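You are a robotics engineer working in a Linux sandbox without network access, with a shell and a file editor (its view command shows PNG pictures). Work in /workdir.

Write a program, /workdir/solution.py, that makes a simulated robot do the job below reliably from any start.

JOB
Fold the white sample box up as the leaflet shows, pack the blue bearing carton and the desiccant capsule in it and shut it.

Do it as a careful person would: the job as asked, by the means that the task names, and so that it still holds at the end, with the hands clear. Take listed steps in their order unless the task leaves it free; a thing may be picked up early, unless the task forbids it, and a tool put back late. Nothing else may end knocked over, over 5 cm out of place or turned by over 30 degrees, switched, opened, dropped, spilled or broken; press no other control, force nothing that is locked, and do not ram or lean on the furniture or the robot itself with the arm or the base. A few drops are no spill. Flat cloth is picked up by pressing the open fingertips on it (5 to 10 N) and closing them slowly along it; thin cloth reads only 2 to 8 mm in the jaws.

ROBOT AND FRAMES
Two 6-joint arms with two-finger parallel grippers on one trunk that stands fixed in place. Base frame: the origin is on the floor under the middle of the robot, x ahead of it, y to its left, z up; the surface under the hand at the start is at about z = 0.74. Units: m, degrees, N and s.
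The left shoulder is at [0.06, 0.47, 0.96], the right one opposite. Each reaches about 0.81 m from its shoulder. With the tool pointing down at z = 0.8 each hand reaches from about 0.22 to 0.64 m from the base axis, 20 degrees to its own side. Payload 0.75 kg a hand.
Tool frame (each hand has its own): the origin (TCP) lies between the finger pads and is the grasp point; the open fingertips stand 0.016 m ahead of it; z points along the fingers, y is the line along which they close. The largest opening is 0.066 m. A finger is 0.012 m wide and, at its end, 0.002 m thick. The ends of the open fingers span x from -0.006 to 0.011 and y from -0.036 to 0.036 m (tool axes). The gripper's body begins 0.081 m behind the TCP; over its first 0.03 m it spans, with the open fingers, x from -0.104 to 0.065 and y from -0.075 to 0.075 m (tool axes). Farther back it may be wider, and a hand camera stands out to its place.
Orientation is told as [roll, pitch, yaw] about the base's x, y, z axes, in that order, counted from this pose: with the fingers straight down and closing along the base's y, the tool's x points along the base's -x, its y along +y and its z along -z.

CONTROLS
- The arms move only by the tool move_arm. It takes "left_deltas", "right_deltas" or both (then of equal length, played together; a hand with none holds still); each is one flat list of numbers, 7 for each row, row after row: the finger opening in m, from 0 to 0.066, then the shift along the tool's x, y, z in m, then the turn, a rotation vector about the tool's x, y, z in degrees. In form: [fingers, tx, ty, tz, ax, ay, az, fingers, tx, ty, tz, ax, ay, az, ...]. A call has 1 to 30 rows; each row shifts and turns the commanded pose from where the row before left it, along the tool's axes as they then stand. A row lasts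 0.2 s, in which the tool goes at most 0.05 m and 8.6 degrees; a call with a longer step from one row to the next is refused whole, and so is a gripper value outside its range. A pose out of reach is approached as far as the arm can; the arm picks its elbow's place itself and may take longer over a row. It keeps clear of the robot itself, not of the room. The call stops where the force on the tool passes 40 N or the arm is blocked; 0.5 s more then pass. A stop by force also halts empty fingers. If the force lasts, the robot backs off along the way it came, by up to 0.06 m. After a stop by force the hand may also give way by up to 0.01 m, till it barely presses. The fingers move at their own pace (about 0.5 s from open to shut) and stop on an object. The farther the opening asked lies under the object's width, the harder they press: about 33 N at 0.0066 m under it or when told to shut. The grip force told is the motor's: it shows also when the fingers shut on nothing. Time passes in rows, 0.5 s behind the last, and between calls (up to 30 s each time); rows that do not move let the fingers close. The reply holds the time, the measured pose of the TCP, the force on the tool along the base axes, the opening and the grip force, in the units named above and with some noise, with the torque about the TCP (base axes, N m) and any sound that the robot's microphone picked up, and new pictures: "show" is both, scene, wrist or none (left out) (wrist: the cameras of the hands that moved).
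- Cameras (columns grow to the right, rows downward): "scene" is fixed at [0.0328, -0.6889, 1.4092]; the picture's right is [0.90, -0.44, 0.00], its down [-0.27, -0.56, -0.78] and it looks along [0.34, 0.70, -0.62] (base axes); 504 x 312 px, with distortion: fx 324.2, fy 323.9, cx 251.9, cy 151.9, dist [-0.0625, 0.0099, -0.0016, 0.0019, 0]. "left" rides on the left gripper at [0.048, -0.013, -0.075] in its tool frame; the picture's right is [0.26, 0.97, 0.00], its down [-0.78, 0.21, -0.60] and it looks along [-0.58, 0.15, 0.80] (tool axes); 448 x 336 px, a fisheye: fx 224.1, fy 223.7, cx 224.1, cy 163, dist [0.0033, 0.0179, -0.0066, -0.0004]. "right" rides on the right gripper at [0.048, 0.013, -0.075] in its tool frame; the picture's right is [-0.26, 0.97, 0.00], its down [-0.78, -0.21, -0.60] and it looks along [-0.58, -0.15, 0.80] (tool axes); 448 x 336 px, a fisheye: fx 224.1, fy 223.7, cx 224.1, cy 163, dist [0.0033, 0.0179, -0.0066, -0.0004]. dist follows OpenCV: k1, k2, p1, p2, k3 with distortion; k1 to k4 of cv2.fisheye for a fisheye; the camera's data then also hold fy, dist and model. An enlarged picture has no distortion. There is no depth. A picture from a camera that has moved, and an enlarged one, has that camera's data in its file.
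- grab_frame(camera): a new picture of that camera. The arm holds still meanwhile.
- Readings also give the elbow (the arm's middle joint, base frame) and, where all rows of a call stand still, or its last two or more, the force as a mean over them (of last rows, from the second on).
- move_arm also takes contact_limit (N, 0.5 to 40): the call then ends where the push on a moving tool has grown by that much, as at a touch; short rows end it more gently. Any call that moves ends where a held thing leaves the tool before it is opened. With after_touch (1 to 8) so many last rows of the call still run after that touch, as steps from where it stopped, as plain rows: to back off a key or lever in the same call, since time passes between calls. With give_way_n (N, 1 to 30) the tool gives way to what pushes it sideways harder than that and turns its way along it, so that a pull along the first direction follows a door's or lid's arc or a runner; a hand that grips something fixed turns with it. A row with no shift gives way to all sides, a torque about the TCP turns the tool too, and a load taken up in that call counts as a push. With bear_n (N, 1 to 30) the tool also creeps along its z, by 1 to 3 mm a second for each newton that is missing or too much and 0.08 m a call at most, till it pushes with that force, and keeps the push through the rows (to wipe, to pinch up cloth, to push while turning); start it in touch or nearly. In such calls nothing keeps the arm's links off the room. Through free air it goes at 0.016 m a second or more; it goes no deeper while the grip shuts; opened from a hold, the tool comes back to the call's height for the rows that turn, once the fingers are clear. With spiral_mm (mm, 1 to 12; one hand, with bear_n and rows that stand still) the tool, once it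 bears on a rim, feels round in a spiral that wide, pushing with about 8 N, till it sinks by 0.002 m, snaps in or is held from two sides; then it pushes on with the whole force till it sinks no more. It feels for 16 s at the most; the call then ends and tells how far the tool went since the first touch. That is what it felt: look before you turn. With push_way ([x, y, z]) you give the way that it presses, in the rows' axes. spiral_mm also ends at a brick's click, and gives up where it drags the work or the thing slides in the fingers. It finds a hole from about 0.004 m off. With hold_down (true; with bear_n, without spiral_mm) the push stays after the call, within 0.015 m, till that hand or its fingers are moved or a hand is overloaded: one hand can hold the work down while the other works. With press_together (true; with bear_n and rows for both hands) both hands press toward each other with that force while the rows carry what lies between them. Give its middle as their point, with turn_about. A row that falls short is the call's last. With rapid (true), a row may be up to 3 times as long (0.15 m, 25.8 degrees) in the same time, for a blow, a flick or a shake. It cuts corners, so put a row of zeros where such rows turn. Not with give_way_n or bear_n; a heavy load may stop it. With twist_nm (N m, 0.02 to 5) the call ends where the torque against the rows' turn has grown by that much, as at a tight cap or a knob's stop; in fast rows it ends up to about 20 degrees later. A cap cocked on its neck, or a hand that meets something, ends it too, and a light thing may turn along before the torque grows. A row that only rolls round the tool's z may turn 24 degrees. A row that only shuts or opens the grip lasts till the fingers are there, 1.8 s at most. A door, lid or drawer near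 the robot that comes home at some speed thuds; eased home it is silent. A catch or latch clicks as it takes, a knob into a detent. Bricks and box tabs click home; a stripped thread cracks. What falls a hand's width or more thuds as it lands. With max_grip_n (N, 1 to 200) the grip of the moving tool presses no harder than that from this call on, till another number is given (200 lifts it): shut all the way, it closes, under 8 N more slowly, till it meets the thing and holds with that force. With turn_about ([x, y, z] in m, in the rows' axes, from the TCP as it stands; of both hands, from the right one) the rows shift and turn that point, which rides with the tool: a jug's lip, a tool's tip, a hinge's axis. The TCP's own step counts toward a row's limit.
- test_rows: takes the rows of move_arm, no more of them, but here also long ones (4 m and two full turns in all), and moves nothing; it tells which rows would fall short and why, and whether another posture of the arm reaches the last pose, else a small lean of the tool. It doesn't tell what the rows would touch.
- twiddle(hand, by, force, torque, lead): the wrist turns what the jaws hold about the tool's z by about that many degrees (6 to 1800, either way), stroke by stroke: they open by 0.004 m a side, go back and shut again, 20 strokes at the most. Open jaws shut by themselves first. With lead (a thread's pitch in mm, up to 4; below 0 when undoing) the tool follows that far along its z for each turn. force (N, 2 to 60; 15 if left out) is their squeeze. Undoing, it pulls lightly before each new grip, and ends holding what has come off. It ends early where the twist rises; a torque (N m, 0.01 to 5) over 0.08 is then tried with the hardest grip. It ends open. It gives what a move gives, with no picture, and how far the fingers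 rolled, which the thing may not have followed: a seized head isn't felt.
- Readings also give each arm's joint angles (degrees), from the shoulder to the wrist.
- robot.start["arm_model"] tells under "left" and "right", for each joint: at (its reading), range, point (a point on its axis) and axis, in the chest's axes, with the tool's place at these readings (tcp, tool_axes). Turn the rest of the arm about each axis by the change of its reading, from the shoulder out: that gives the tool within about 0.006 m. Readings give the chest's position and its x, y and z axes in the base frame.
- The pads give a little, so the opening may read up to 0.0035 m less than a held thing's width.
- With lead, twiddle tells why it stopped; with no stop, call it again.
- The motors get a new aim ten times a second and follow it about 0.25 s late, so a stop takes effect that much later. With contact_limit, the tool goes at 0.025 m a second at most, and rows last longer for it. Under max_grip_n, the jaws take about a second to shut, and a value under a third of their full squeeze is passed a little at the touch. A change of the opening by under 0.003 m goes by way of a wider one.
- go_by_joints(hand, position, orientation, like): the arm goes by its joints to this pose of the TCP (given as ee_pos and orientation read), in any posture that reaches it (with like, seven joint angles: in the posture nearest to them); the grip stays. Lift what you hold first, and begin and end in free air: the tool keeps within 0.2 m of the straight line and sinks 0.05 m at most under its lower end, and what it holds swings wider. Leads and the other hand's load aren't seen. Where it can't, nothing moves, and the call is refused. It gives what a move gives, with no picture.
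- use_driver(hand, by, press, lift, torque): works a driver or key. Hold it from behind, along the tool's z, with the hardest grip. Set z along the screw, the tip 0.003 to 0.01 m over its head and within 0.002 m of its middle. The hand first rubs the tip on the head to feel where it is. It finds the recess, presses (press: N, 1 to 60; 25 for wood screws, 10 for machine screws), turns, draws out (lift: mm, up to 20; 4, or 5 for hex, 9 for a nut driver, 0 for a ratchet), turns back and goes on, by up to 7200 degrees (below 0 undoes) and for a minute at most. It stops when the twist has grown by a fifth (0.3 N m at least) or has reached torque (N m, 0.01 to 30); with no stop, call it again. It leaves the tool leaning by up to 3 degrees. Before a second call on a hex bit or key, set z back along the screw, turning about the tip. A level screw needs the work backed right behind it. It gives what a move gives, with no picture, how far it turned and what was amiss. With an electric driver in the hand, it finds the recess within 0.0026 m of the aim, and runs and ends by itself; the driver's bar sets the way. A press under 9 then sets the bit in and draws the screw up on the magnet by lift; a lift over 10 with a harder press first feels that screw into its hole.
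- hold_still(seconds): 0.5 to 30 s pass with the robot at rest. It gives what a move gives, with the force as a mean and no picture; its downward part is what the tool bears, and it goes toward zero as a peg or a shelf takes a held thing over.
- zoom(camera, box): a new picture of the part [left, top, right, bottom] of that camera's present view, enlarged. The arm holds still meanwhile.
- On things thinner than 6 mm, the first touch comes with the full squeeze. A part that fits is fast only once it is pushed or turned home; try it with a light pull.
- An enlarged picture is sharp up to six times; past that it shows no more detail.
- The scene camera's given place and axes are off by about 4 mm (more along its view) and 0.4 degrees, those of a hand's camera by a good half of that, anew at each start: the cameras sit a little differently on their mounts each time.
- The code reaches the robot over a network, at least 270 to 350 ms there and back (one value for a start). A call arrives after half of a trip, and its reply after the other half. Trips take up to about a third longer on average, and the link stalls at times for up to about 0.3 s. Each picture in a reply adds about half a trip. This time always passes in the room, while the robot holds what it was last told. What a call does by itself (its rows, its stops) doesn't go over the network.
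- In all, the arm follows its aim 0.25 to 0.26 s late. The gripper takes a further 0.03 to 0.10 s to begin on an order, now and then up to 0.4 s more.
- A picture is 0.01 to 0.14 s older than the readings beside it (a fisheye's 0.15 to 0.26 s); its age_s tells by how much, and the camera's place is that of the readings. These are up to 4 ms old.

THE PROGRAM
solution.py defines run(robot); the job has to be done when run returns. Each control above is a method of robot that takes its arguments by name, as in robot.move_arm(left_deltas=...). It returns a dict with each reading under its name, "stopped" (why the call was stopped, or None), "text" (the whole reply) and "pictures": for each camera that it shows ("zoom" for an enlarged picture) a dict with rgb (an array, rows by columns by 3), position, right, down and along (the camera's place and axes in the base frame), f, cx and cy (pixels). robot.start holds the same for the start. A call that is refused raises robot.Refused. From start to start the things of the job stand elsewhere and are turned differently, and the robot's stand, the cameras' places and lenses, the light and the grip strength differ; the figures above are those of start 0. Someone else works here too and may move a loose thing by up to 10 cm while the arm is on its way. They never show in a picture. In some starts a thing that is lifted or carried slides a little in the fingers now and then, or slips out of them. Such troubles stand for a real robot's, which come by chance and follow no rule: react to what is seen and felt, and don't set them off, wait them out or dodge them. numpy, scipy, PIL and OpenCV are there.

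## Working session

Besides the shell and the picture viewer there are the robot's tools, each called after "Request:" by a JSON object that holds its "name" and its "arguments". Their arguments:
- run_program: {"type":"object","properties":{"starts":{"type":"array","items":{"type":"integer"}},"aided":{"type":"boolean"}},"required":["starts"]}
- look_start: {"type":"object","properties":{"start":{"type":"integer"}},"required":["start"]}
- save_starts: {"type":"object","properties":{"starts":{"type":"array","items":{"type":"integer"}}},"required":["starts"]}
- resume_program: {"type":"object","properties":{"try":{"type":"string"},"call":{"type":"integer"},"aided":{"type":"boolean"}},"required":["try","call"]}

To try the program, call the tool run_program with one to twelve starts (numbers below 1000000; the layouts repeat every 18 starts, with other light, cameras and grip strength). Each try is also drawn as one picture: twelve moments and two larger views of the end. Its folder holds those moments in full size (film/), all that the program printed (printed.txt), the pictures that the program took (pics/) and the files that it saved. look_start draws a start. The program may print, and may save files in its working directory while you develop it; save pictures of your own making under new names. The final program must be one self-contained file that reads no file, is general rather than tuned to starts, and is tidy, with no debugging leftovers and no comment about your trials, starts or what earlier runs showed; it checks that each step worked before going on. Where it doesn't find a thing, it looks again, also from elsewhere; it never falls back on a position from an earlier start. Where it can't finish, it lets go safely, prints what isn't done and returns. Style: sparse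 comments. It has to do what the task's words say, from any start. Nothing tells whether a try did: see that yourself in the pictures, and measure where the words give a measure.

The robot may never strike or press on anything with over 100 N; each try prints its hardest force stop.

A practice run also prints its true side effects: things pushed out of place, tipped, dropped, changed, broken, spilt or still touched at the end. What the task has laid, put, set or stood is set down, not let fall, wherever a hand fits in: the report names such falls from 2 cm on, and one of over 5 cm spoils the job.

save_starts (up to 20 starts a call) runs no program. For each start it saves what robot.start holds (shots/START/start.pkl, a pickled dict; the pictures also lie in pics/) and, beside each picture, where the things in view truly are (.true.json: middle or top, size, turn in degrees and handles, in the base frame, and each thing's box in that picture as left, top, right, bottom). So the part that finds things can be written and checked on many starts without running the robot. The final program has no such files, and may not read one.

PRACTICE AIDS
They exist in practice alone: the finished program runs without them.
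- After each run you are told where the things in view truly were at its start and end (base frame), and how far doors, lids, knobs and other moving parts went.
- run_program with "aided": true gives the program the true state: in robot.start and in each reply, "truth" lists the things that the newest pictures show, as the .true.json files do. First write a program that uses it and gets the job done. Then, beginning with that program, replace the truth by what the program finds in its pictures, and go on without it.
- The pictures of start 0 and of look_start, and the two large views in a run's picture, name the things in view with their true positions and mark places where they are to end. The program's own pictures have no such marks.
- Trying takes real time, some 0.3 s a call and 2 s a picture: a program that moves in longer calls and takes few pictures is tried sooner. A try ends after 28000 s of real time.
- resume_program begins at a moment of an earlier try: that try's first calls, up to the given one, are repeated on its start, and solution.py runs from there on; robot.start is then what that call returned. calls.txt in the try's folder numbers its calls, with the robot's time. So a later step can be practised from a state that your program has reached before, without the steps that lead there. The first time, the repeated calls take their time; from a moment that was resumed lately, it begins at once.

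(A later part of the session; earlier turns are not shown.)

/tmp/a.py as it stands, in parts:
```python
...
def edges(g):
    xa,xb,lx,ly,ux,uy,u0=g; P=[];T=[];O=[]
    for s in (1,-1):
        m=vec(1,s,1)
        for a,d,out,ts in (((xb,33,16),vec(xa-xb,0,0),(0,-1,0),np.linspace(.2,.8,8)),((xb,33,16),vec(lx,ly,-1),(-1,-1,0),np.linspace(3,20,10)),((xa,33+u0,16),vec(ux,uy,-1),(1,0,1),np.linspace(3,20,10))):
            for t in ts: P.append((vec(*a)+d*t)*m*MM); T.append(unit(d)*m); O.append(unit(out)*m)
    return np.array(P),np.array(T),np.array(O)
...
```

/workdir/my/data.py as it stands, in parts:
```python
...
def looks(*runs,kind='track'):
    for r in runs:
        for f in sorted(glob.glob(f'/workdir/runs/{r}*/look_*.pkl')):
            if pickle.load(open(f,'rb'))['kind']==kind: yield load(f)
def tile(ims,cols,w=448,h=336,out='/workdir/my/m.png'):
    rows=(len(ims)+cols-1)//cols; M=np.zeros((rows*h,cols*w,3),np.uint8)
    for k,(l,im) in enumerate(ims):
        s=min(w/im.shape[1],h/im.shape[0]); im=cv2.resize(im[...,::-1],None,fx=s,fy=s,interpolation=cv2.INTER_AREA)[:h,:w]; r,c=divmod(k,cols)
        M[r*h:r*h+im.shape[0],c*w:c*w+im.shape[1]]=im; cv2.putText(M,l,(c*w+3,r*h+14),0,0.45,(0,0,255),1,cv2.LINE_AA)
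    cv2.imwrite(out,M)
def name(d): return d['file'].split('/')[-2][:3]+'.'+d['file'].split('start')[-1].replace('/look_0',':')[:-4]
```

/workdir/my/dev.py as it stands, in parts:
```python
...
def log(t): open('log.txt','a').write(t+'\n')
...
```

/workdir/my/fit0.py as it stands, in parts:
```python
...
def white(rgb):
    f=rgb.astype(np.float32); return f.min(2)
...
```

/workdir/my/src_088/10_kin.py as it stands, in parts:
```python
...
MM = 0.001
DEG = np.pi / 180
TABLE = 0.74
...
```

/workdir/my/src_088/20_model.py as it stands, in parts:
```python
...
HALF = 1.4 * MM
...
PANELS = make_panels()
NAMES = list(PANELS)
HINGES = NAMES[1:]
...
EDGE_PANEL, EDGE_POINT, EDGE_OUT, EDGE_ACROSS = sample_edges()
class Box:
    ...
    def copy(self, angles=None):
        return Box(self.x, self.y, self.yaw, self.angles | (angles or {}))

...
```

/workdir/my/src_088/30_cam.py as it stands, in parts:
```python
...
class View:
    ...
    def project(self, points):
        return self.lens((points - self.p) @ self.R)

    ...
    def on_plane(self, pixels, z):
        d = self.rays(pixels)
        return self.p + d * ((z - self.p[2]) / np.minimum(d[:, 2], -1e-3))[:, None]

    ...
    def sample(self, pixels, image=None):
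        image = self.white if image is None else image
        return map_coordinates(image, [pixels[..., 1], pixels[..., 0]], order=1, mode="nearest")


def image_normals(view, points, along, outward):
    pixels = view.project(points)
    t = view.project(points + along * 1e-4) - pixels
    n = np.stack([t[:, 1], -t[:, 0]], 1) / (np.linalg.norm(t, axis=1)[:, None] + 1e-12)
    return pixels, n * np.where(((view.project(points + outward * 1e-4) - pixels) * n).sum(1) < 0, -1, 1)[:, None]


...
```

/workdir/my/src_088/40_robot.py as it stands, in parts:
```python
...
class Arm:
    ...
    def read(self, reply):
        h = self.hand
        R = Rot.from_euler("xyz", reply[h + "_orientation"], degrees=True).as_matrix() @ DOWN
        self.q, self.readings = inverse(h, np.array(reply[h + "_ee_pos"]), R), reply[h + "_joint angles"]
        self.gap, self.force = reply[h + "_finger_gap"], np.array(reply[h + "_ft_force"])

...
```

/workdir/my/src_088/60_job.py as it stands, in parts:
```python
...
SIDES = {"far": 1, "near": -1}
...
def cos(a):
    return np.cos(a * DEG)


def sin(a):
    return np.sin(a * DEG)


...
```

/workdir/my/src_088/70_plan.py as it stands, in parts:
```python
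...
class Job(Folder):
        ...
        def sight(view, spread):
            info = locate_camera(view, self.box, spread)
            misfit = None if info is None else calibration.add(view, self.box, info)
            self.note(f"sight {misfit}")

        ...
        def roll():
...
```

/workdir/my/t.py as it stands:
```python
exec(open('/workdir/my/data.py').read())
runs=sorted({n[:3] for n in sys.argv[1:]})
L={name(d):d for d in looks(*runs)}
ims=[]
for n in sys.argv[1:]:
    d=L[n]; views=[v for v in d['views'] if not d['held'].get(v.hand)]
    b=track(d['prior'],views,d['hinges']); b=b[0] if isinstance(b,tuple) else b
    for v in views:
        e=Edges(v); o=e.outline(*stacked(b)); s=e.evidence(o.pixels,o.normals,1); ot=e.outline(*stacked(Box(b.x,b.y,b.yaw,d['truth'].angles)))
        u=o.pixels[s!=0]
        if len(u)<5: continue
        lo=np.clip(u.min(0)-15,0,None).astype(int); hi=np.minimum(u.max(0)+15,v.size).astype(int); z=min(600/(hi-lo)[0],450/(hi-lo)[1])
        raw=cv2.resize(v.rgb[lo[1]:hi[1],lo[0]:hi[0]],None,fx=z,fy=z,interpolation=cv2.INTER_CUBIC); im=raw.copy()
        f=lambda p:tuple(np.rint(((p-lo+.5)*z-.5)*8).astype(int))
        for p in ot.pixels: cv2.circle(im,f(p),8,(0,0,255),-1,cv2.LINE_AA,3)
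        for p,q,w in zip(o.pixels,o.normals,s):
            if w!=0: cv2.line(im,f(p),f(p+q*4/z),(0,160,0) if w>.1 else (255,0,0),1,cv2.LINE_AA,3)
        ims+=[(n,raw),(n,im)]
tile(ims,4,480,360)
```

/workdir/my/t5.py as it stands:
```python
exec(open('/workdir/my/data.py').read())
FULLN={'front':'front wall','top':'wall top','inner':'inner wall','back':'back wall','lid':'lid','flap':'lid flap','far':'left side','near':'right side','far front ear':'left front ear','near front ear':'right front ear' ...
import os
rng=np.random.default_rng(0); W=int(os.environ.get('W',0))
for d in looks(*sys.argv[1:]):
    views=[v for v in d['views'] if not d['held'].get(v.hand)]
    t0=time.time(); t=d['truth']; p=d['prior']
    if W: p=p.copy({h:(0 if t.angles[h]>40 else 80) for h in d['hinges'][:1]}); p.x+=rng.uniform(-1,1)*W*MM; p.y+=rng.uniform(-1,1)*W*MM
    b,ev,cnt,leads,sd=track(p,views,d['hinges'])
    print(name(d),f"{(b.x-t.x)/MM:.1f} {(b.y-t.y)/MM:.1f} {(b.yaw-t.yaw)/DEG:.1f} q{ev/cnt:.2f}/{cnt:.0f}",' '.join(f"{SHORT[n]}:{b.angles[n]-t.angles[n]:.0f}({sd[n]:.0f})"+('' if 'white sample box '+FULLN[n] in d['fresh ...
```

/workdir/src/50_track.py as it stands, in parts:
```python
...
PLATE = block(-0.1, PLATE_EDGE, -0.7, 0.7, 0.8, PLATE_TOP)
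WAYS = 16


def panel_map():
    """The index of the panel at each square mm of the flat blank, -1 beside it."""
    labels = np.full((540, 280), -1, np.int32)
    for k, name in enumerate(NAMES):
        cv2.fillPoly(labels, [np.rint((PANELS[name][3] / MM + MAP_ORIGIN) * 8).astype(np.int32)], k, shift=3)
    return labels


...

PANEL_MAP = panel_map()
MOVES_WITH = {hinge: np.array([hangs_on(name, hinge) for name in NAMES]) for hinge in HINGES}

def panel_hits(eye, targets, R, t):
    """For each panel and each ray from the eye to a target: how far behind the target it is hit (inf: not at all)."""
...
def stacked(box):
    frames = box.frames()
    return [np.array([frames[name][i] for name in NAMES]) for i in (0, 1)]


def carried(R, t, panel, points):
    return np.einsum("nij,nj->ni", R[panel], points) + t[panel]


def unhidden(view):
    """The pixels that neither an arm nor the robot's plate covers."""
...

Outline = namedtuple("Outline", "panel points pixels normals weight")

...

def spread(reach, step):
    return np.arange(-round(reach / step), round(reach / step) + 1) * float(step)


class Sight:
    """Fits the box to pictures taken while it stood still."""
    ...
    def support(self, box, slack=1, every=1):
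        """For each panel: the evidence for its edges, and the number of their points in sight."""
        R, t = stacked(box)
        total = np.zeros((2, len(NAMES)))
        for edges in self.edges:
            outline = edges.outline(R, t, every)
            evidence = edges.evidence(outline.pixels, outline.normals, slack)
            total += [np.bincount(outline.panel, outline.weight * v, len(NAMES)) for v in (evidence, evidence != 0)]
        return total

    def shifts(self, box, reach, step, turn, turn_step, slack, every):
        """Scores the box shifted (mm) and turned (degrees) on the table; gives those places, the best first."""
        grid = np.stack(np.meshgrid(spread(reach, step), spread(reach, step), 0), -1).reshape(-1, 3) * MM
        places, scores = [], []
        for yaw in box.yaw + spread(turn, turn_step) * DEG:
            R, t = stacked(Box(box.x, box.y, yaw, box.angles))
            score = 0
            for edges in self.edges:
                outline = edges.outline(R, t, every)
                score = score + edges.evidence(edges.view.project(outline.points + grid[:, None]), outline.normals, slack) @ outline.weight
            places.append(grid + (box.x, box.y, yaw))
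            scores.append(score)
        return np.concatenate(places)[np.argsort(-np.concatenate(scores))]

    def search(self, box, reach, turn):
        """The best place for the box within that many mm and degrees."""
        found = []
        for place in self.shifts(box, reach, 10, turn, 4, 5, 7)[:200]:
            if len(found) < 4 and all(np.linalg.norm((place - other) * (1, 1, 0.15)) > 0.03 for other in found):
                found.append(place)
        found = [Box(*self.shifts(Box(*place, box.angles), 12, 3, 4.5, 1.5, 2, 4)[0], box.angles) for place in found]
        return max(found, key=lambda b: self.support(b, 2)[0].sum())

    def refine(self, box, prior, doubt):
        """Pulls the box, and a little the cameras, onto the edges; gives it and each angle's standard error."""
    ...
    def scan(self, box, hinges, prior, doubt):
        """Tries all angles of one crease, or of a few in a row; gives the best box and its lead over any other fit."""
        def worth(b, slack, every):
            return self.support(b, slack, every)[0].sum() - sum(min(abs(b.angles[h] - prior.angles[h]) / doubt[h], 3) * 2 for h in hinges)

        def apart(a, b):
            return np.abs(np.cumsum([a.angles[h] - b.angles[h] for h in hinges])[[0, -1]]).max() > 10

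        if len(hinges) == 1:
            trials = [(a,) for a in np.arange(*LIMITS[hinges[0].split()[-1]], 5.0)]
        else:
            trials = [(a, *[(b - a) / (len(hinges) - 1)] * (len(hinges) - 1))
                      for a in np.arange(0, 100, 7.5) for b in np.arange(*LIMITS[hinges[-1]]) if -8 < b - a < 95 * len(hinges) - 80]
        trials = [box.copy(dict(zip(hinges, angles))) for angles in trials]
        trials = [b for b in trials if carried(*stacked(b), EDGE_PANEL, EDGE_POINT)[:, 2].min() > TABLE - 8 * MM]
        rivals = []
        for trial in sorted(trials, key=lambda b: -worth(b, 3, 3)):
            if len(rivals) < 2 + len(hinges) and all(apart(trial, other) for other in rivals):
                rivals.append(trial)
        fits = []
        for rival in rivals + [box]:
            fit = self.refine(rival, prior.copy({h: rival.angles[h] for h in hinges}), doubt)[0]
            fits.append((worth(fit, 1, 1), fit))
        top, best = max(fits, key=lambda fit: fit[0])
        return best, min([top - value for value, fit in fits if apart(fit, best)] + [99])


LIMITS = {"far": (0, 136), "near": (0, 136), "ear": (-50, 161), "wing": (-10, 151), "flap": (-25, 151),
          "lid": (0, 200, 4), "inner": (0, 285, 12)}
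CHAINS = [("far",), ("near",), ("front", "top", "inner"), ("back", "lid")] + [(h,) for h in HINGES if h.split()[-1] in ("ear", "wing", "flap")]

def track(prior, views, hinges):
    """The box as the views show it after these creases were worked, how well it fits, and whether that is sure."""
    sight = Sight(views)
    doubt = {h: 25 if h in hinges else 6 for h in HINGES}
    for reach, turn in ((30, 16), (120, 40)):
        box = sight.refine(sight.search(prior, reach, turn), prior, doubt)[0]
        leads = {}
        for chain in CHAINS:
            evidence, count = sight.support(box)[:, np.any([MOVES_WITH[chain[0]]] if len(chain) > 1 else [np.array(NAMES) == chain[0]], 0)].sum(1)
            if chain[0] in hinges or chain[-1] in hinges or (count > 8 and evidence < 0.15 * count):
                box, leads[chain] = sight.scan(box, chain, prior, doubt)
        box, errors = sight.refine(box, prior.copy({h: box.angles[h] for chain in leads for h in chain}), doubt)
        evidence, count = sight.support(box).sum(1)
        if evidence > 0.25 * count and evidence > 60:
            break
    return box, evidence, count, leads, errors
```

View /workdir/my/m.png

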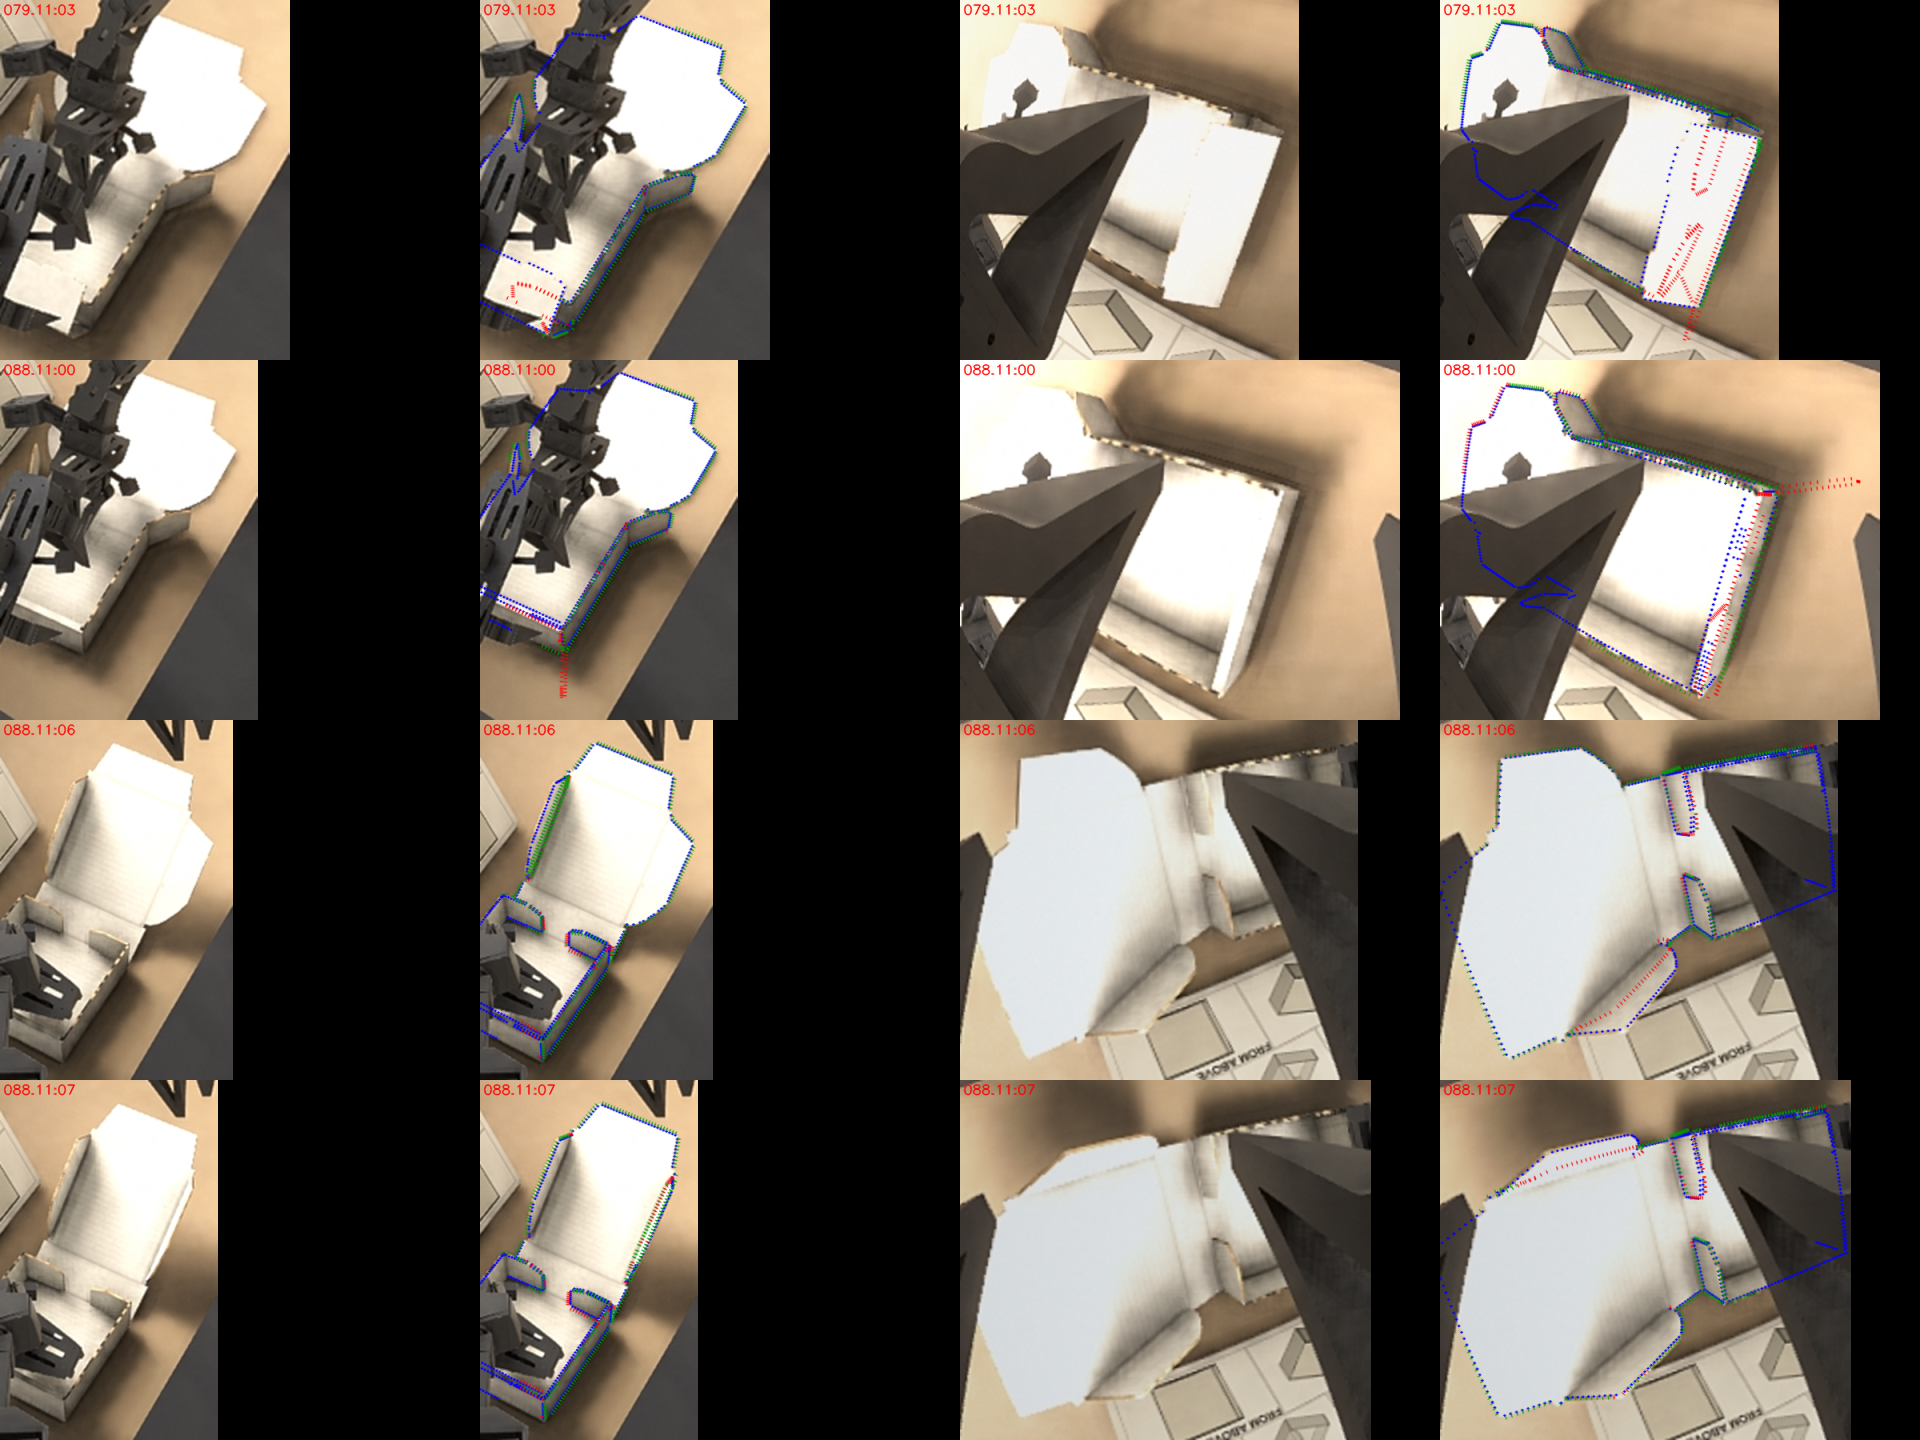

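```bash
cd /workdir && cat > my/t6.py <<'E'
exec(open('/workdir/my/data.py').read())
L={name(d):d for d in looks('077','078','088')}
ims=[]
for n in sys.argv[1:]:
    d=L[n]
    for v in d['views']:
        if d['held'].get(v.hand): continue
        l=cv2.GaussianBlur(np.log(v.rgb.astype(np.float32)+15),(0,0),0.6); b=l[...,0]-l[...,2]
        ims.append((n,np.repeat(np.clip((b+.1)*400,0,255).astype(np.uint8)[...,None],3,2)))
tile(ims,3,640,480)
E
python3 my/t6.py 078.11:08 088.11:07 077.13:17 088.11:17
```

```text
(no output)
```

View /workdir/my/m.png

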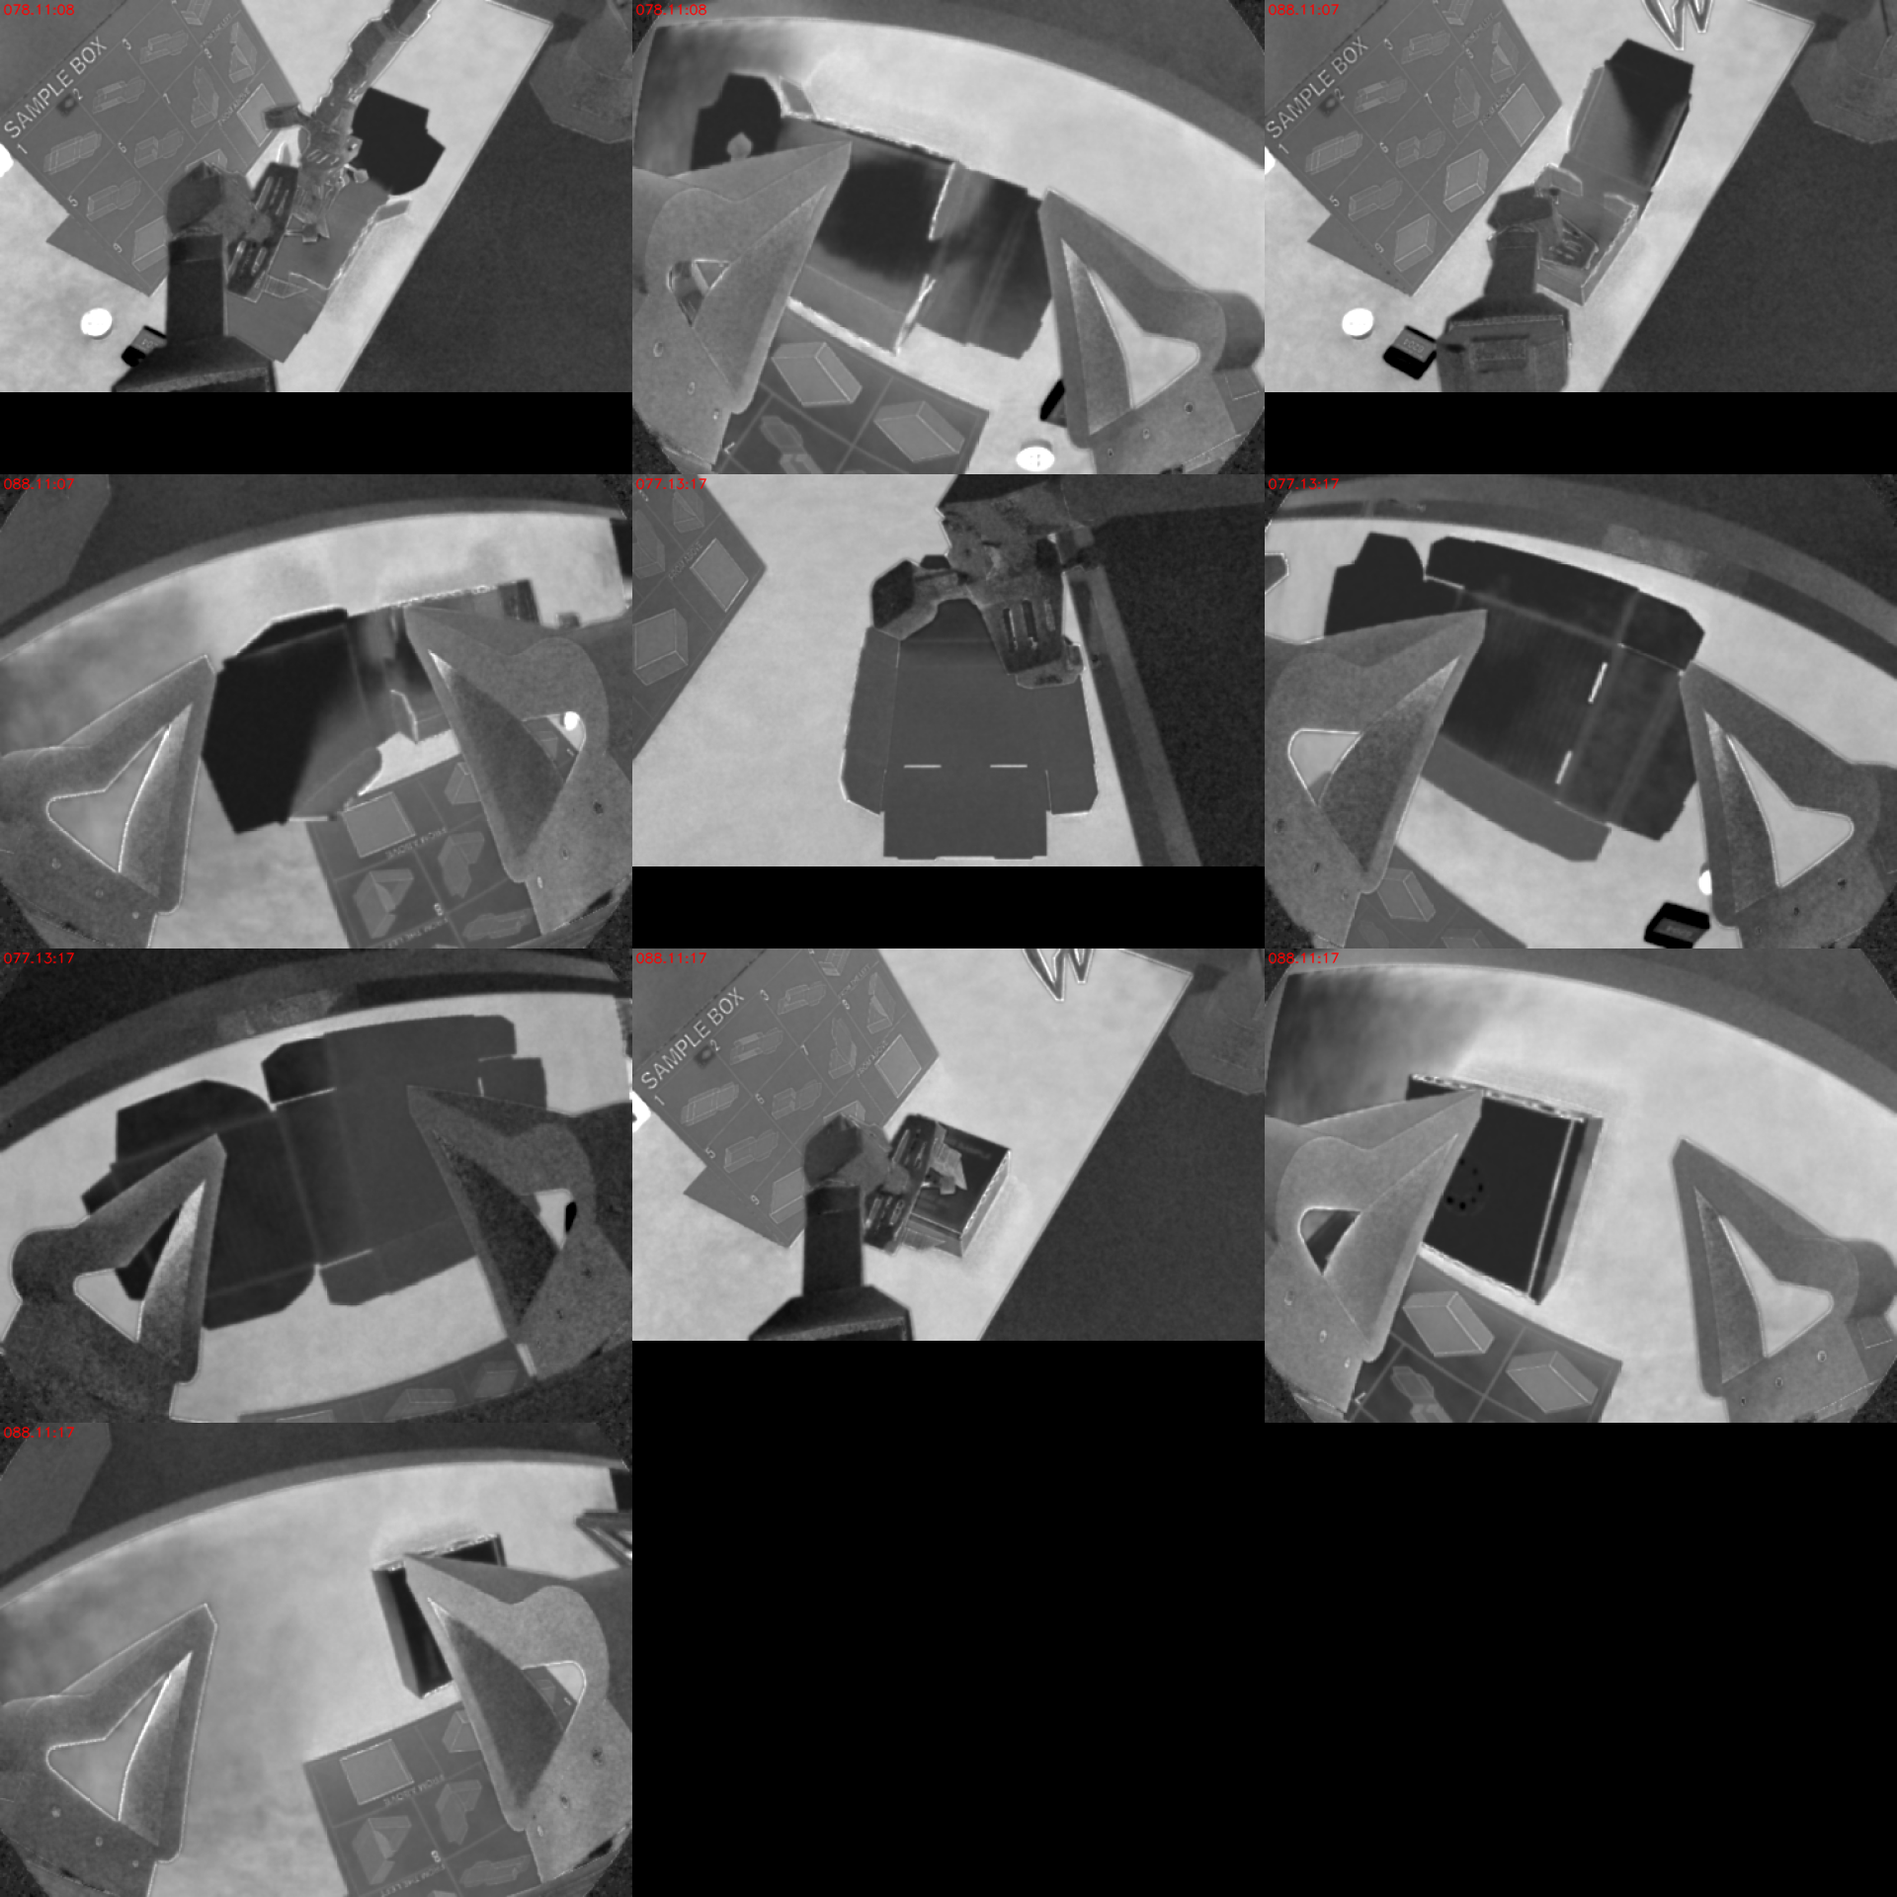

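```bash
cd /workdir && python3 - <<'E'
s=open('src/50_track.py').read()
a=s.index('Outline = namedtuple'); b=s.index('def spread')
s=s[:a]+'''def brownness(rgb, blur):
    red, _, blue = cv2.GaussianBlur(np.log(rgb.astype(np.float32) + 15), (0, 0), blur).transpose(2, 0, 1)
    return red - blue


Outline = namedtuple("Outline", "panel points pixels normals faint weight")


class Edges:
    """What a view shows of white card on the tan table: its area, its brown cuts and borders, and faint steps in shade."""

    def __init__(self, view):
        self.view, self.clear, self.maps = view, unhidden(view), {}
        brown = brownness(view.rgb, 0.8)
        dark = -cv2.GaussianBlur(np.log(view.rgb[..., 2].astype(np.float32) + 15), (0, 0), 0.8)
        self.slopes = [cv2.Sobel(image, -1, *order, scale=1 / 8) for image in (dark, brown) for order in ((1, 0), (0, 1))]
        levels = np.array([self.levels(self.slopes, cos(a), sin(a)) for a in np.arange(WAYS) * 360 / WAYS], np.float32)
        self.fine = (levels ** 2 / (1 + levels ** 2)).reshape(-1, *brown.shape)
        grid = np.stack(np.meshgrid(*map(np.arange, view.size)), -1)
        ground = view.on_plane(grid, TABLE).reshape(*brown.shape, 3)
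        open_table = self.clear & (ground[..., 0] < WORK_EDGE) & (np.abs(ground[..., 1]) < 0.5)
        table = np.percentile(brown[open_table], 85) if open_table.sum() > 500 else 0.42
        red = view.rgb[..., 0]
        card = np.where(red > np.percentile(red, 99.5) - 5, np.interp(brown, [0.03, 0.08, 0.18, 0.25], [1, 0, 0, -1]),
                        np.clip((table - 0.13 - brown) / 0.07, -1, 1))
        self.card = (np.where(open_table, card, np.minimum(card, 0)) * self.clear).astype(np.float32)

    @staticmethod
    def levels(slopes, x, y):
        dark, brown = slopes[0] * x + slopes[1] * y, slopes[2] * x + slopes[3] * y
        aside = 0.6 * np.abs(slopes[0] * y - slopes[1] * x), 0.6 * np.abs(slopes[2] * y - slopes[3] * x)
        plain = np.maximum((brown - aside[1]) / 0.03, (dark - aside[0]) / 0.15 * np.clip(1 + brown / 0.02, 0, 1))
        faint = np.maximum((np.abs(brown) - aside[1]) / 0.04, (np.abs(dark) - aside[0]) / 0.04)
        return np.maximum(plain, 0), np.maximum(faint, 0)

    def evidence(self, outline, slack, pixels=None):
        """The evidence within slack pixels of each point, less what is to be had by chance thereabouts."""
        if slack not in self.maps:
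            disc = cv2.getStructuringElement(cv2.MORPH_ELLIPSE, (2 * slack + 1,) * 2)
            wide = [cv2.GaussianBlur(cv2.dilate(m, disc), (0, 0), 0.3 + slack / 2) for m in self.fine]
            self.maps[slack] = np.array([(m - 0.15 - 0.6 * cv2.blur(m, (8 * slack + 15,) * 2)) * self.clear for m in wide])
        way = np.rint(np.arctan2(*outline.normals.T[::-1]) / (2 * np.pi) * WAYS).astype(int) % WAYS
        u = np.clip(np.rint(outline.pixels if pixels is None else pixels), 0, self.view.size - 1).astype(int)
        return self.maps[slack][2 * way + outline.faint, u[..., 1], u[..., 0]]

    def area(self, R, t):
        """The card less the table that the box's silhouette covers, in units that match the edges' evidence."""
        pixels = np.rint(self.view.project(carried(R, t, RIM_PANEL, RIM_POINT)).clip(-2000, 2000) * 8).astype(np.int32)
        mask = np.zeros(self.card.shape, np.uint8)
        for rim in np.split(pixels, RIM_BREAKS):
            cv2.fillPoly(mask, [rim], 1, shift=3)
        size = np.linalg.norm(t[0] - self.view.p) / self.view.focal[0] / MM
        return cv2.mean(self.card, mask)[0] * cv2.countNonZero(mask) * size ** 2 / 50

    def outline(self, R, t, every=1):
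        """The box's edges in sight; their normals point away from the white."""
        view, k, across = self.view, EDGE_PANEL[::every], EDGE_ACROSS[::every]
        point, normal, out = carried(R, t, k, EDGE_POINT[::every]), R[k, :, 2], carried(R, 0 * t, k, EDGE_OUT[::every])
        distance = np.linalg.norm(point - view.p, axis=1)[:, None]
        ray, along = (point - view.p) / distance, np.cross(normal, out)
        face = np.where((ray * normal).sum(1) < 0, 1, -1)[:, None]
        aside = np.cross(ray, along) * face
        length = np.linalg.norm(aside, axis=1)
        aside /= length[:, None] + 1e-9
        margin = aside * (HALF + 2 * distance / view.focal[0])
        hits = panel_hits(view.p, np.r_[point - margin, point + margin], R, t).reshape(len(R), 2, -1)
        i, cut = np.arange(len(k)), across < 0
        hits[k, :, i] = np.inf
        turned = (R[across, :, 2] * normal).sum(1) < 0.7
        ridge = ~cut & turned & (face[:, 0] < 0) & ((R[across, :, 2] * ray).sum(1) > 0)
        rim = ~cut & turned & ((R[across, :, 2] * ray).sum(1) * face[:, 0] > 0)
        hits[across[~cut], :, i[~cut]] = np.inf
        seen = (hits.min((0, 1)) > -2 * MM) & (cut | ((ridge | rim) & (face[:, 0] < 0) & (rim | (k < across))))
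        on_card, open_cut = np.isfinite(hits[:, 1].min(0)), cut & ((ray * out).sum(1) < -0.25)
        flutes = seen & on_card & open_cut
        faint = (on_card & ~open_cut) | ridge
        half = np.where(cut[:, None], face * normal, np.where(rim[:, None], aside, (out - normal) * 0.7)) * HALF
        points, which = np.r_[(point + half)[seen], (point - half)[flutes]], np.r_[i[seen], i[flutes]]
        pixels, normals = image_normals(view, points, along[which], np.r_[aside[seen], -aside[flutes]])
        return Outline(k[which], points, pixels, normals, faint[which], (every * length * np.where(faint, 0.4, 1))[which])

    def nearest(self, outline, reach):
        """For each point of an outline: how far along its normal the edge lies, and how sure that is."""
        steps = np.arange(-reach - 0.5, reach + 0.6, 0.5)
        line = outline.pixels[:, None] + steps[:, None] * outline.normals[:, None]
        plain, faint = self.levels([self.view.sample(line, s) for s in self.slopes], *outline.normals.T[..., None])
        level = np.where(outline.faint[:, None], faint, plain)
        a, b, c = level[:, :-2], level[:, 1:-1], level[:, 2:]
        sure = (b >= a) & (b > c) & self.view.sample(line[:, 1:-1], self.clear)
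        sure = sure * b ** 2 / (1 + b ** 2) / (1 + (steps[1:-1] / reach) ** 2)
        best = np.arange(len(line)), sure.argmax(1)
        return (steps[1:-1] + 0.25 * (a - c) / np.minimum(a - 2 * b + c, -1e-6))[best], sure[best]


'''+s[b:]
s=s.replace('''PANEL_MAP = panel_map()
''','''def rims():
    rows = [(k, *(a + (b - a) * s), 0) for k, (*_, outline) in enumerate(PANELS.values())
            for a, b in zip(outline, np.roll(outline, -1, 0)) for s in np.linspace(0, 1, int(np.linalg.norm(b - a) / 0.025) + 2)[:-1]]
    return np.array(rows)[:, 0].astype(int), np.array(rows)[:, 1:]


PANEL_MAP = panel_map()
RIM_PANEL, RIM_POINT = rims()
RIM_BREAKS = np.flatnonzero(np.diff(RIM_PANEL)) + 1
''')
s=s.replace("WAYS = 16\n","WAYS = 16\nWORK_EDGE = 0.485\n")
s=s.replace("edges.evidence(outline.pixels, outline.normals, slack)","edges.evidence(outline, slack)")
s=s.replace("edges.evidence(edges.view.project(outline.points + grid[:, None]), outline.normals, slack)","edges.evidence(outline, slack, edges.view.project(outline.points + grid[:, None]))")
s=s.replace('''    def shifts(self''','''    def score(self, box, slack=1, every=1):
        R, t = stacked(box)
        outlines = [edges.outline(R, t, every) for edges in self.edges]
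        return sum(e.evidence(outline, slack) @ outline.weight + e.area(R, t) for e, outline in zip(self.edges, outlines))

    def shifts(self''')
s=s.replace("self.support(b, 2)[0].sum()","self.score(b, 2)").replace("self.support(b, slack, every)[0].sum()","self.score(b, slack, every)")
a=s.index('        if len(hinges) == 1:\n'); b=s.index('        trials = [box.copy(dict(zip')
s=s[:a]+'''        trials = ANGLES[hinges]
'''+s[b:]
a=s.index('LIMITS = {'); b=s.index('def track')
s=s[:a]+'''ANGLES = {(side, side + " front ear", side + " back ear"): [(a, b, b) for a in range(0, 120, 5) for b in range(-48, 1, 12)]
          for side in ("far", "near")}
ANGLES |= {(side,): [(a,) for a in range(0, 120, 4)] for side in ("far", "near")}
ANGLES[("front", "top", "inner")] = [(a, b, b) for a in range(0, 100, 7) for b in range(0, 100, 6)]
ANGLES[("back", "lid")] = [(a, b - a) for a in range(0, 100, 8) for b in range(0, 196, 4) if -8 < b - a < 110]
ANGLES |= {(h,): [(a,) for a in range(-50, 161, 5)] for h in HINGES if h.split()[-1] in ("ear", "wing", "flap")}


'''+s[b:]
s=s.replace('''        for chain in CHAINS:
            evidence, count = sight.support(box)[:, np.any([MOVES_WITH[chain[0]]] if len(chain) > 1 else [np.array(NAMES) == chain[0]], 0)].sum(1)
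            if chain[0] in hinges or chain[-1] in hinges or (count > 8 and evidence < 0.15 * count):
''','''        for chain in ANGLES:
            evidence, count = sight.support(box)[:, np.isin(NAMES, chain)].sum(1)
            if set(chain) <= set(hinges) or (count > 8 and evidence < 0.12 * count and "ear" not in "".join(chain[1:])):
''')
s=s.replace("return np.abs(np.cumsum([a.angles[h] - b.angles[h] for h in hinges])[[0, -1]]).max() > 10","return max(np.linalg.norm(carried(*stacked(a), RIM_PANEL, RIM_POINT) - carried(*stacked(b), RIM_PANEL, RIM_POINT), axis=1)[np.isin(NAMES, hinges)[RIM_PANEL]]) > 10 * MM")
open('src/50_track.py','w').write(s)
t=open('my/t5.py').read()
t=t.replace("    if W:","    hs=list(d['hinges'])\n    if len(hs)==1 and hs[0] in SIDES and t.angles[hs[0]+' front ear']<1: hs+=[hs[0]+' front ear',hs[0]+' back ear']\n    if W:").replace("track(p,views,d['hinges'])","track(p,views,hs)")
open('my/t5.py','w').write(t)
t=open('my/t.py').read().replace("e.evidence(o.pixels,o.normals,1)","e.evidence(o,1)")
open('my/t.py','w').write(t)
E
python3 my/t5.py 078 079 082 088
```

```text
078.11:00 -1.7 0.1 -0.1 q0.61/646 near:-2(2) | leads near:99 near:99 nFE:99 nBE:99 t2.6
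078.11:01 -2.0 -0.0 -0.1 q0.61/631  | leads  t0.8
078.11:02 -2.1 -0.2 -0.1 q0.60/674 far:3(2)? | leads far:25 far:30 fFE:99 fBE:99 t2.4
078.11:03 -1.2 0.4 0.1 q0.60/432 far:-1(1) fFE:23(25) | leads far:1 far:99 fFE:1 fBE:57 t1.6
078.11:04 -1.8 -0.2 0.2 q0.55/610  | leads  t0.8
078.11:05 -0.4 0.4 -0.0 q0.42/494 near:-1(1) | leads near:56 near:99 nFE:22 nBE:99 t1.6
078.11:06 -0.8 0.5 0.1 q0.48/758  | leads  t0.9
078.11:07 -0.0 -0.9 -0.4 q0.42/584 far:-1(2) fFE:-1(1) | leads far:99 fFE:15 t1.0
078.11:08 -1.4 -0.1 -0.4 q0.43/506 near:-0(1) nFE:-1(1) | leads near:99 nFE:99 t0.9
078.11:09 -0.6 -0.2 -0.3 q0.40/559 near:0(1) | leads near:99 t0.8
078.11:10 -0.7 0.2 -0.3 q0.39/563 far:-0(2) | leads far:39 t0.7
078.11:11 -0.9 -0.1 -0.4 q0.38/566 F:-1(3) T:3(16)? I:-1(16) | leads F:99 t1.3
078.11:12 -0.4 -0.0 -0.4 q0.38/553 F:-1(3) T:4(15) I:-4(14) | leads F:46 t1.3
078.11:13 -0.6 1.5 0.1 q0.42/667 F:-2(2) T:17(14) I:-17(12) | leads F:23 t1.8
078.11:14 -0.9 0.9 -0.2 q0.42/667 F:-0(2) T:4(16) I:-7(15) | leads F:32 t1.9
078.11:15 -1.6 0.7 -0.3 q0.41/661 F:-1(2) T:5(15) I:-7(14) | leads F:19 t1.9
078.11:16 -0.9 0.7 -0.4 q0.44/624 F:-2(2) T:5(14) I:-6(13) | leads F:30 t2.1
079.11:00 -0.2 0.6 -0.1 q0.35/566 F:1(4) T:15(17) I:-19(17) | leads F:14 t1.3
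079.11:01 0.2 0.3 -0.2 q0.36/620 F:-4(3) T:20(16) I:-14(13) | leads F:43 t1.4
079.11:02 -0.8 0.8 -0.3 q0.41/711 F:-3(2) T:19(15) I:-19(13) | leads F:39 t2.1
079.11:03 0.1 1.2 -0.2 q0.36/476 F:-2(2) T:16(14) I:-17(13) | leads F:13 t1.3
082.11:00 -1.2 0.3 -0.1 q0.42/673 F:-0(2) T:0(16) I:-2(16) | leads F:30 t1.9
082.11:01 -1.0 0.7 -0.1 q0.38/455 F:-2(3) T:-3(15) I:3(14) | leads F:5 t1.3
082.11:02 -1.7 1.1 -0.0 q0.44/635 F:-1(2) T:-9(14) I:7(14) | leads F:28 t1.9
082.11:03 -0.6 1.1 -0.1 q0.40/735 F:-1(2) T:-5(13) I:5(13) | leads F:31 t2.0
088.11:00 -0.6 0.1 -0.5 q0.31/511 F:-1(1) T:-2(20) I:1(25) fFE:-11(2) nFE:6(6) | leads F:3 fFE:1 nFE:5 t1.9
088.11:01 -0.7 0.9 -0.1 q0.41/512 fBE:-0(1) nFE:5(6) | leads fBE:24 nFE:2 t1.1
088.11:02 -0.6 1.0 -0.1 q0.40/506 nBE:-0(2) | leads nFE:2 nBE:99 t1.1
088.11:03 -1.1 0.7 -0.2 q0.42/498 B:0(3) L:-0(3) nFE:5(6) | leads B:99 nFE:3 t1.8
088.11:04 -0.8 0.2 -0.4 q0.39/556 B:2(2) L:-2(3) nFE:6(6) | leads B:99 nFE:3 t1.7
088.11:05 -1.1 0.9 0.1 q0.38/530 B:1(2) L:-0(3) fW:1(2)? nFE:5(6) | leads B:99 fW:99 nFE:3 t2.1
088.11:06 -1.8 1.2 -0.1 q0.40/520 B:1(2) L:-1(3) fW:1(1)? nFE:5(6) | leads B:99 fW:57 nFE:4 t1.9
088.11:07 -1.9 0.8 -0.2 q0.37/507 B:1(3) L:-2(3) nW:-0(1) | leads B:99 nFE:5 nW:99 t2.1
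088.11:08 -1.0 1.0 -0.1 q0.33/636 B:0(3) L:-0(4) nW:0(1) | leads B:99 nFE:4 nW:48 t2.0
088.11:09 -1.2 0.8 -0.1 q0.32/645 B:-1(3) L:1(5) Fl:-5(3) nFE:5(6) | leads B:99 Fl:43 nFE:3 t2.1
088.11:12 -0.8 0.4 -0.1 q0.29/878 Fl:-4(2) nFE:7(6)? | leads fFE:6 nFE:15 t1.6
088.11:15 -0.9 0.5 -0.0 q0.29/882 Fl:-4(2) nFE:6(6)? | leads nFE:15 t1.3
088.11:17 -0.2 1.0 -0.1 q0.40/462 B:-1(1) L:1(1) Fl:4(24) nFE:12(3)? | leads B:87 Fl:1 nFE:6 t2.6
```

```bash
cd /workdir && python3 - <<'E'
s=open('src/50_track.py').read()
a=s.index('def track')
s=s[:a]+'''LOCKED = {"far": 89.5, "near": 89.5, "far front ear": 90, "near front ear": 90, "front": 89.5, "top": 90, "inner": 90}


def track(prior, views, hinges):
    """The box as the views show it after these creases were worked, and whether that is sure; None if it isn't seen."""
    sight = Sight(views)
    locked = LOCKED if prior.angles["inner"] > 80 and "front" not in hinges else {}
    prior = prior.copy(locked)
    doubt = {h: 25 if h in hinges else 0.5 if h in locked else 6 for h in HINGES}
    for reach, turn in ((30, 16), (120, 40)):
        box, leads = sight.refine(sight.search(prior, reach, turn), prior, doubt)[0], {}
        for chain in ANGLES:
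            evidence, count = sight.support(box)[:, np.isin(NAMES, chain)].sum(1)
            amiss = count > 8 and evidence < 0.12 * count and chain[0] not in locked and "ear" not in "".join(chain[1:])
            if chain[0] not in leads and (amiss or set(chain) <= set(hinges)):
                box, lead = sight.scan(box, chain, prior, doubt)
                leads |= dict.fromkeys(chain, lead)
        box, errors = sight.refine(box, prior.copy({h: box.angles[h] for h in leads}), doubt)
        evidence, count = sight.support(box).sum(1)
        if evidence > 0.22 * count and evidence > 70:
            break
    return box, evidence, count, leads, errors
'''
open('src/50_track.py','w').write(s)
t=open('my/t5.py').read().replace("SHORT[c[0]]","SHORT[c]").replace("for c,v in leads.items()","for c,v in leads.items() if v<25")
t=t.replace("    print(name(d),","    if os.environ.get('Q') and max(abs(b.x-t.x),abs(b.y-t.y))<2.5*MM and abs(b.yaw-t.yaw)<DEG and min(list(leads.values())+[99])>8 and all(abs(b.angles[n]-t.angles[n])<(3.5 if n in SIDES else 25 if n in('top','inner') else 6.5) for n in HINGES): continue\n    print(name(d),")
open('my/t5.py','w').write(t)
E
(Q=1 W=25 python3 my/t5.py 078 079 082 088 > my/o1.txt &  Q=1 W=90 python3 my/t5.py 078 088 >my/o2.txt; wait; cat my/o1.txt; echo; cat my/o2.txt; echo; Q=1 python3 my/t5.py 077)
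```

```text
078.11:03 -1.2 0.3 0.0 q0.60/432 far:-1(1) fFE:11(25) | leads far:1 fFE:1 fBE:1 t1.9
078.11:05 -0.7 0.3 -0.0 q0.32/483 near:-3(1) nFE:42(17) nBE:32(2) | leads near:6 nFE:6 nBE:6 far:11 t4.9
078.11:10 -0.7 0.2 -0.3 q0.39/563 far:-0(2) | leads far:8 t1.2
082.11:01 -0.9 0.7 -0.1 q0.38/455 F:-1(3) T:-3(15) I:3(14) | leads F:5 T:5 I:5 t1.4
088.11:00 -0.5 -1.4 -0.5 q0.28/537 F:-13(2) T:-1(19) I:1(21) fFE:6(2) nFE:8(3) | leads F:2 T:2 I:2 fFE:5 nFE:4 t2.3
088.11:17 0.7 1.2 -0.1 q0.35/490 B:-1(1) L:1(1) Fl:4(25) | leads Fl:1 t3.0

078.11:02 -2.0 -0.4 -0.1 q0.58/665 far:50(2)? fFE:4(5) fBE:-5(3) | leads far:3 fFE:3 fBE:3 F:4 T:4 I:4 t9.2
078.11:03 -1.2 0.4 0.0 q0.60/432 far:-1(1) fFE:11(25) | leads far:1 fFE:1 fBE:1 t1.4
078.11:10 -0.7 0.2 -0.3 q0.39/563 far:-0(2) | leads far:8 t2.4
078.11:12 0.2 -47.8 -0.2 q0.07/537 F:-43(9) T:-5(22) I:-8(23) | leads F:4 T:4 I:4 nFE:10 nW:16 t3.7
088.11:00 -0.0 -49.5 -0.4 q0.09/507 F:-96(8) T:-4(16) I:12(16) fFE:-7(6) | leads Fl:8 nFE:9 nW:19 t2.6
088.11:01 -0.6 11.0 -0.1 q0.28/470 fBE:82(7) nBE:-4(2) | leads fBE:5 t0.9
088.11:03 -0.8 0.8 -0.2 q0.37/498 B:1(3) L:-1(3) nBE:-95(1) | leads fBE:13 nBE:20 t2.2
088.11:04 -0.6 0.4 -0.4 q0.36/527 B:2(2) L:-2(3) nBE:-85(5) | leads fW:23 t2.4
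088.11:15 -1.0 6.9 0.0 q0.26/905 Fl:-5(2) | leads  t1.2
088.11:17 0.7 1.2 -0.1 q0.35/490 B:-1(1) L:1(1) Fl:4(24) | leads Fl:1 t4.9

077.11:18 -1.9 -0.1 0.0 q0.62/647 far:5(8)? | leads  t1.4
077.11:19 -2.1 0.0 0.0 q0.61/628 far:-6(8)? | leads  t1.4
077.11:20 -1.8 0.6 -0.2 q0.61/638  | leads far:4 t1.2
077.11:25 -1.8 0.2 -0.0 q0.61/638  | leads far:4 t1.3
```

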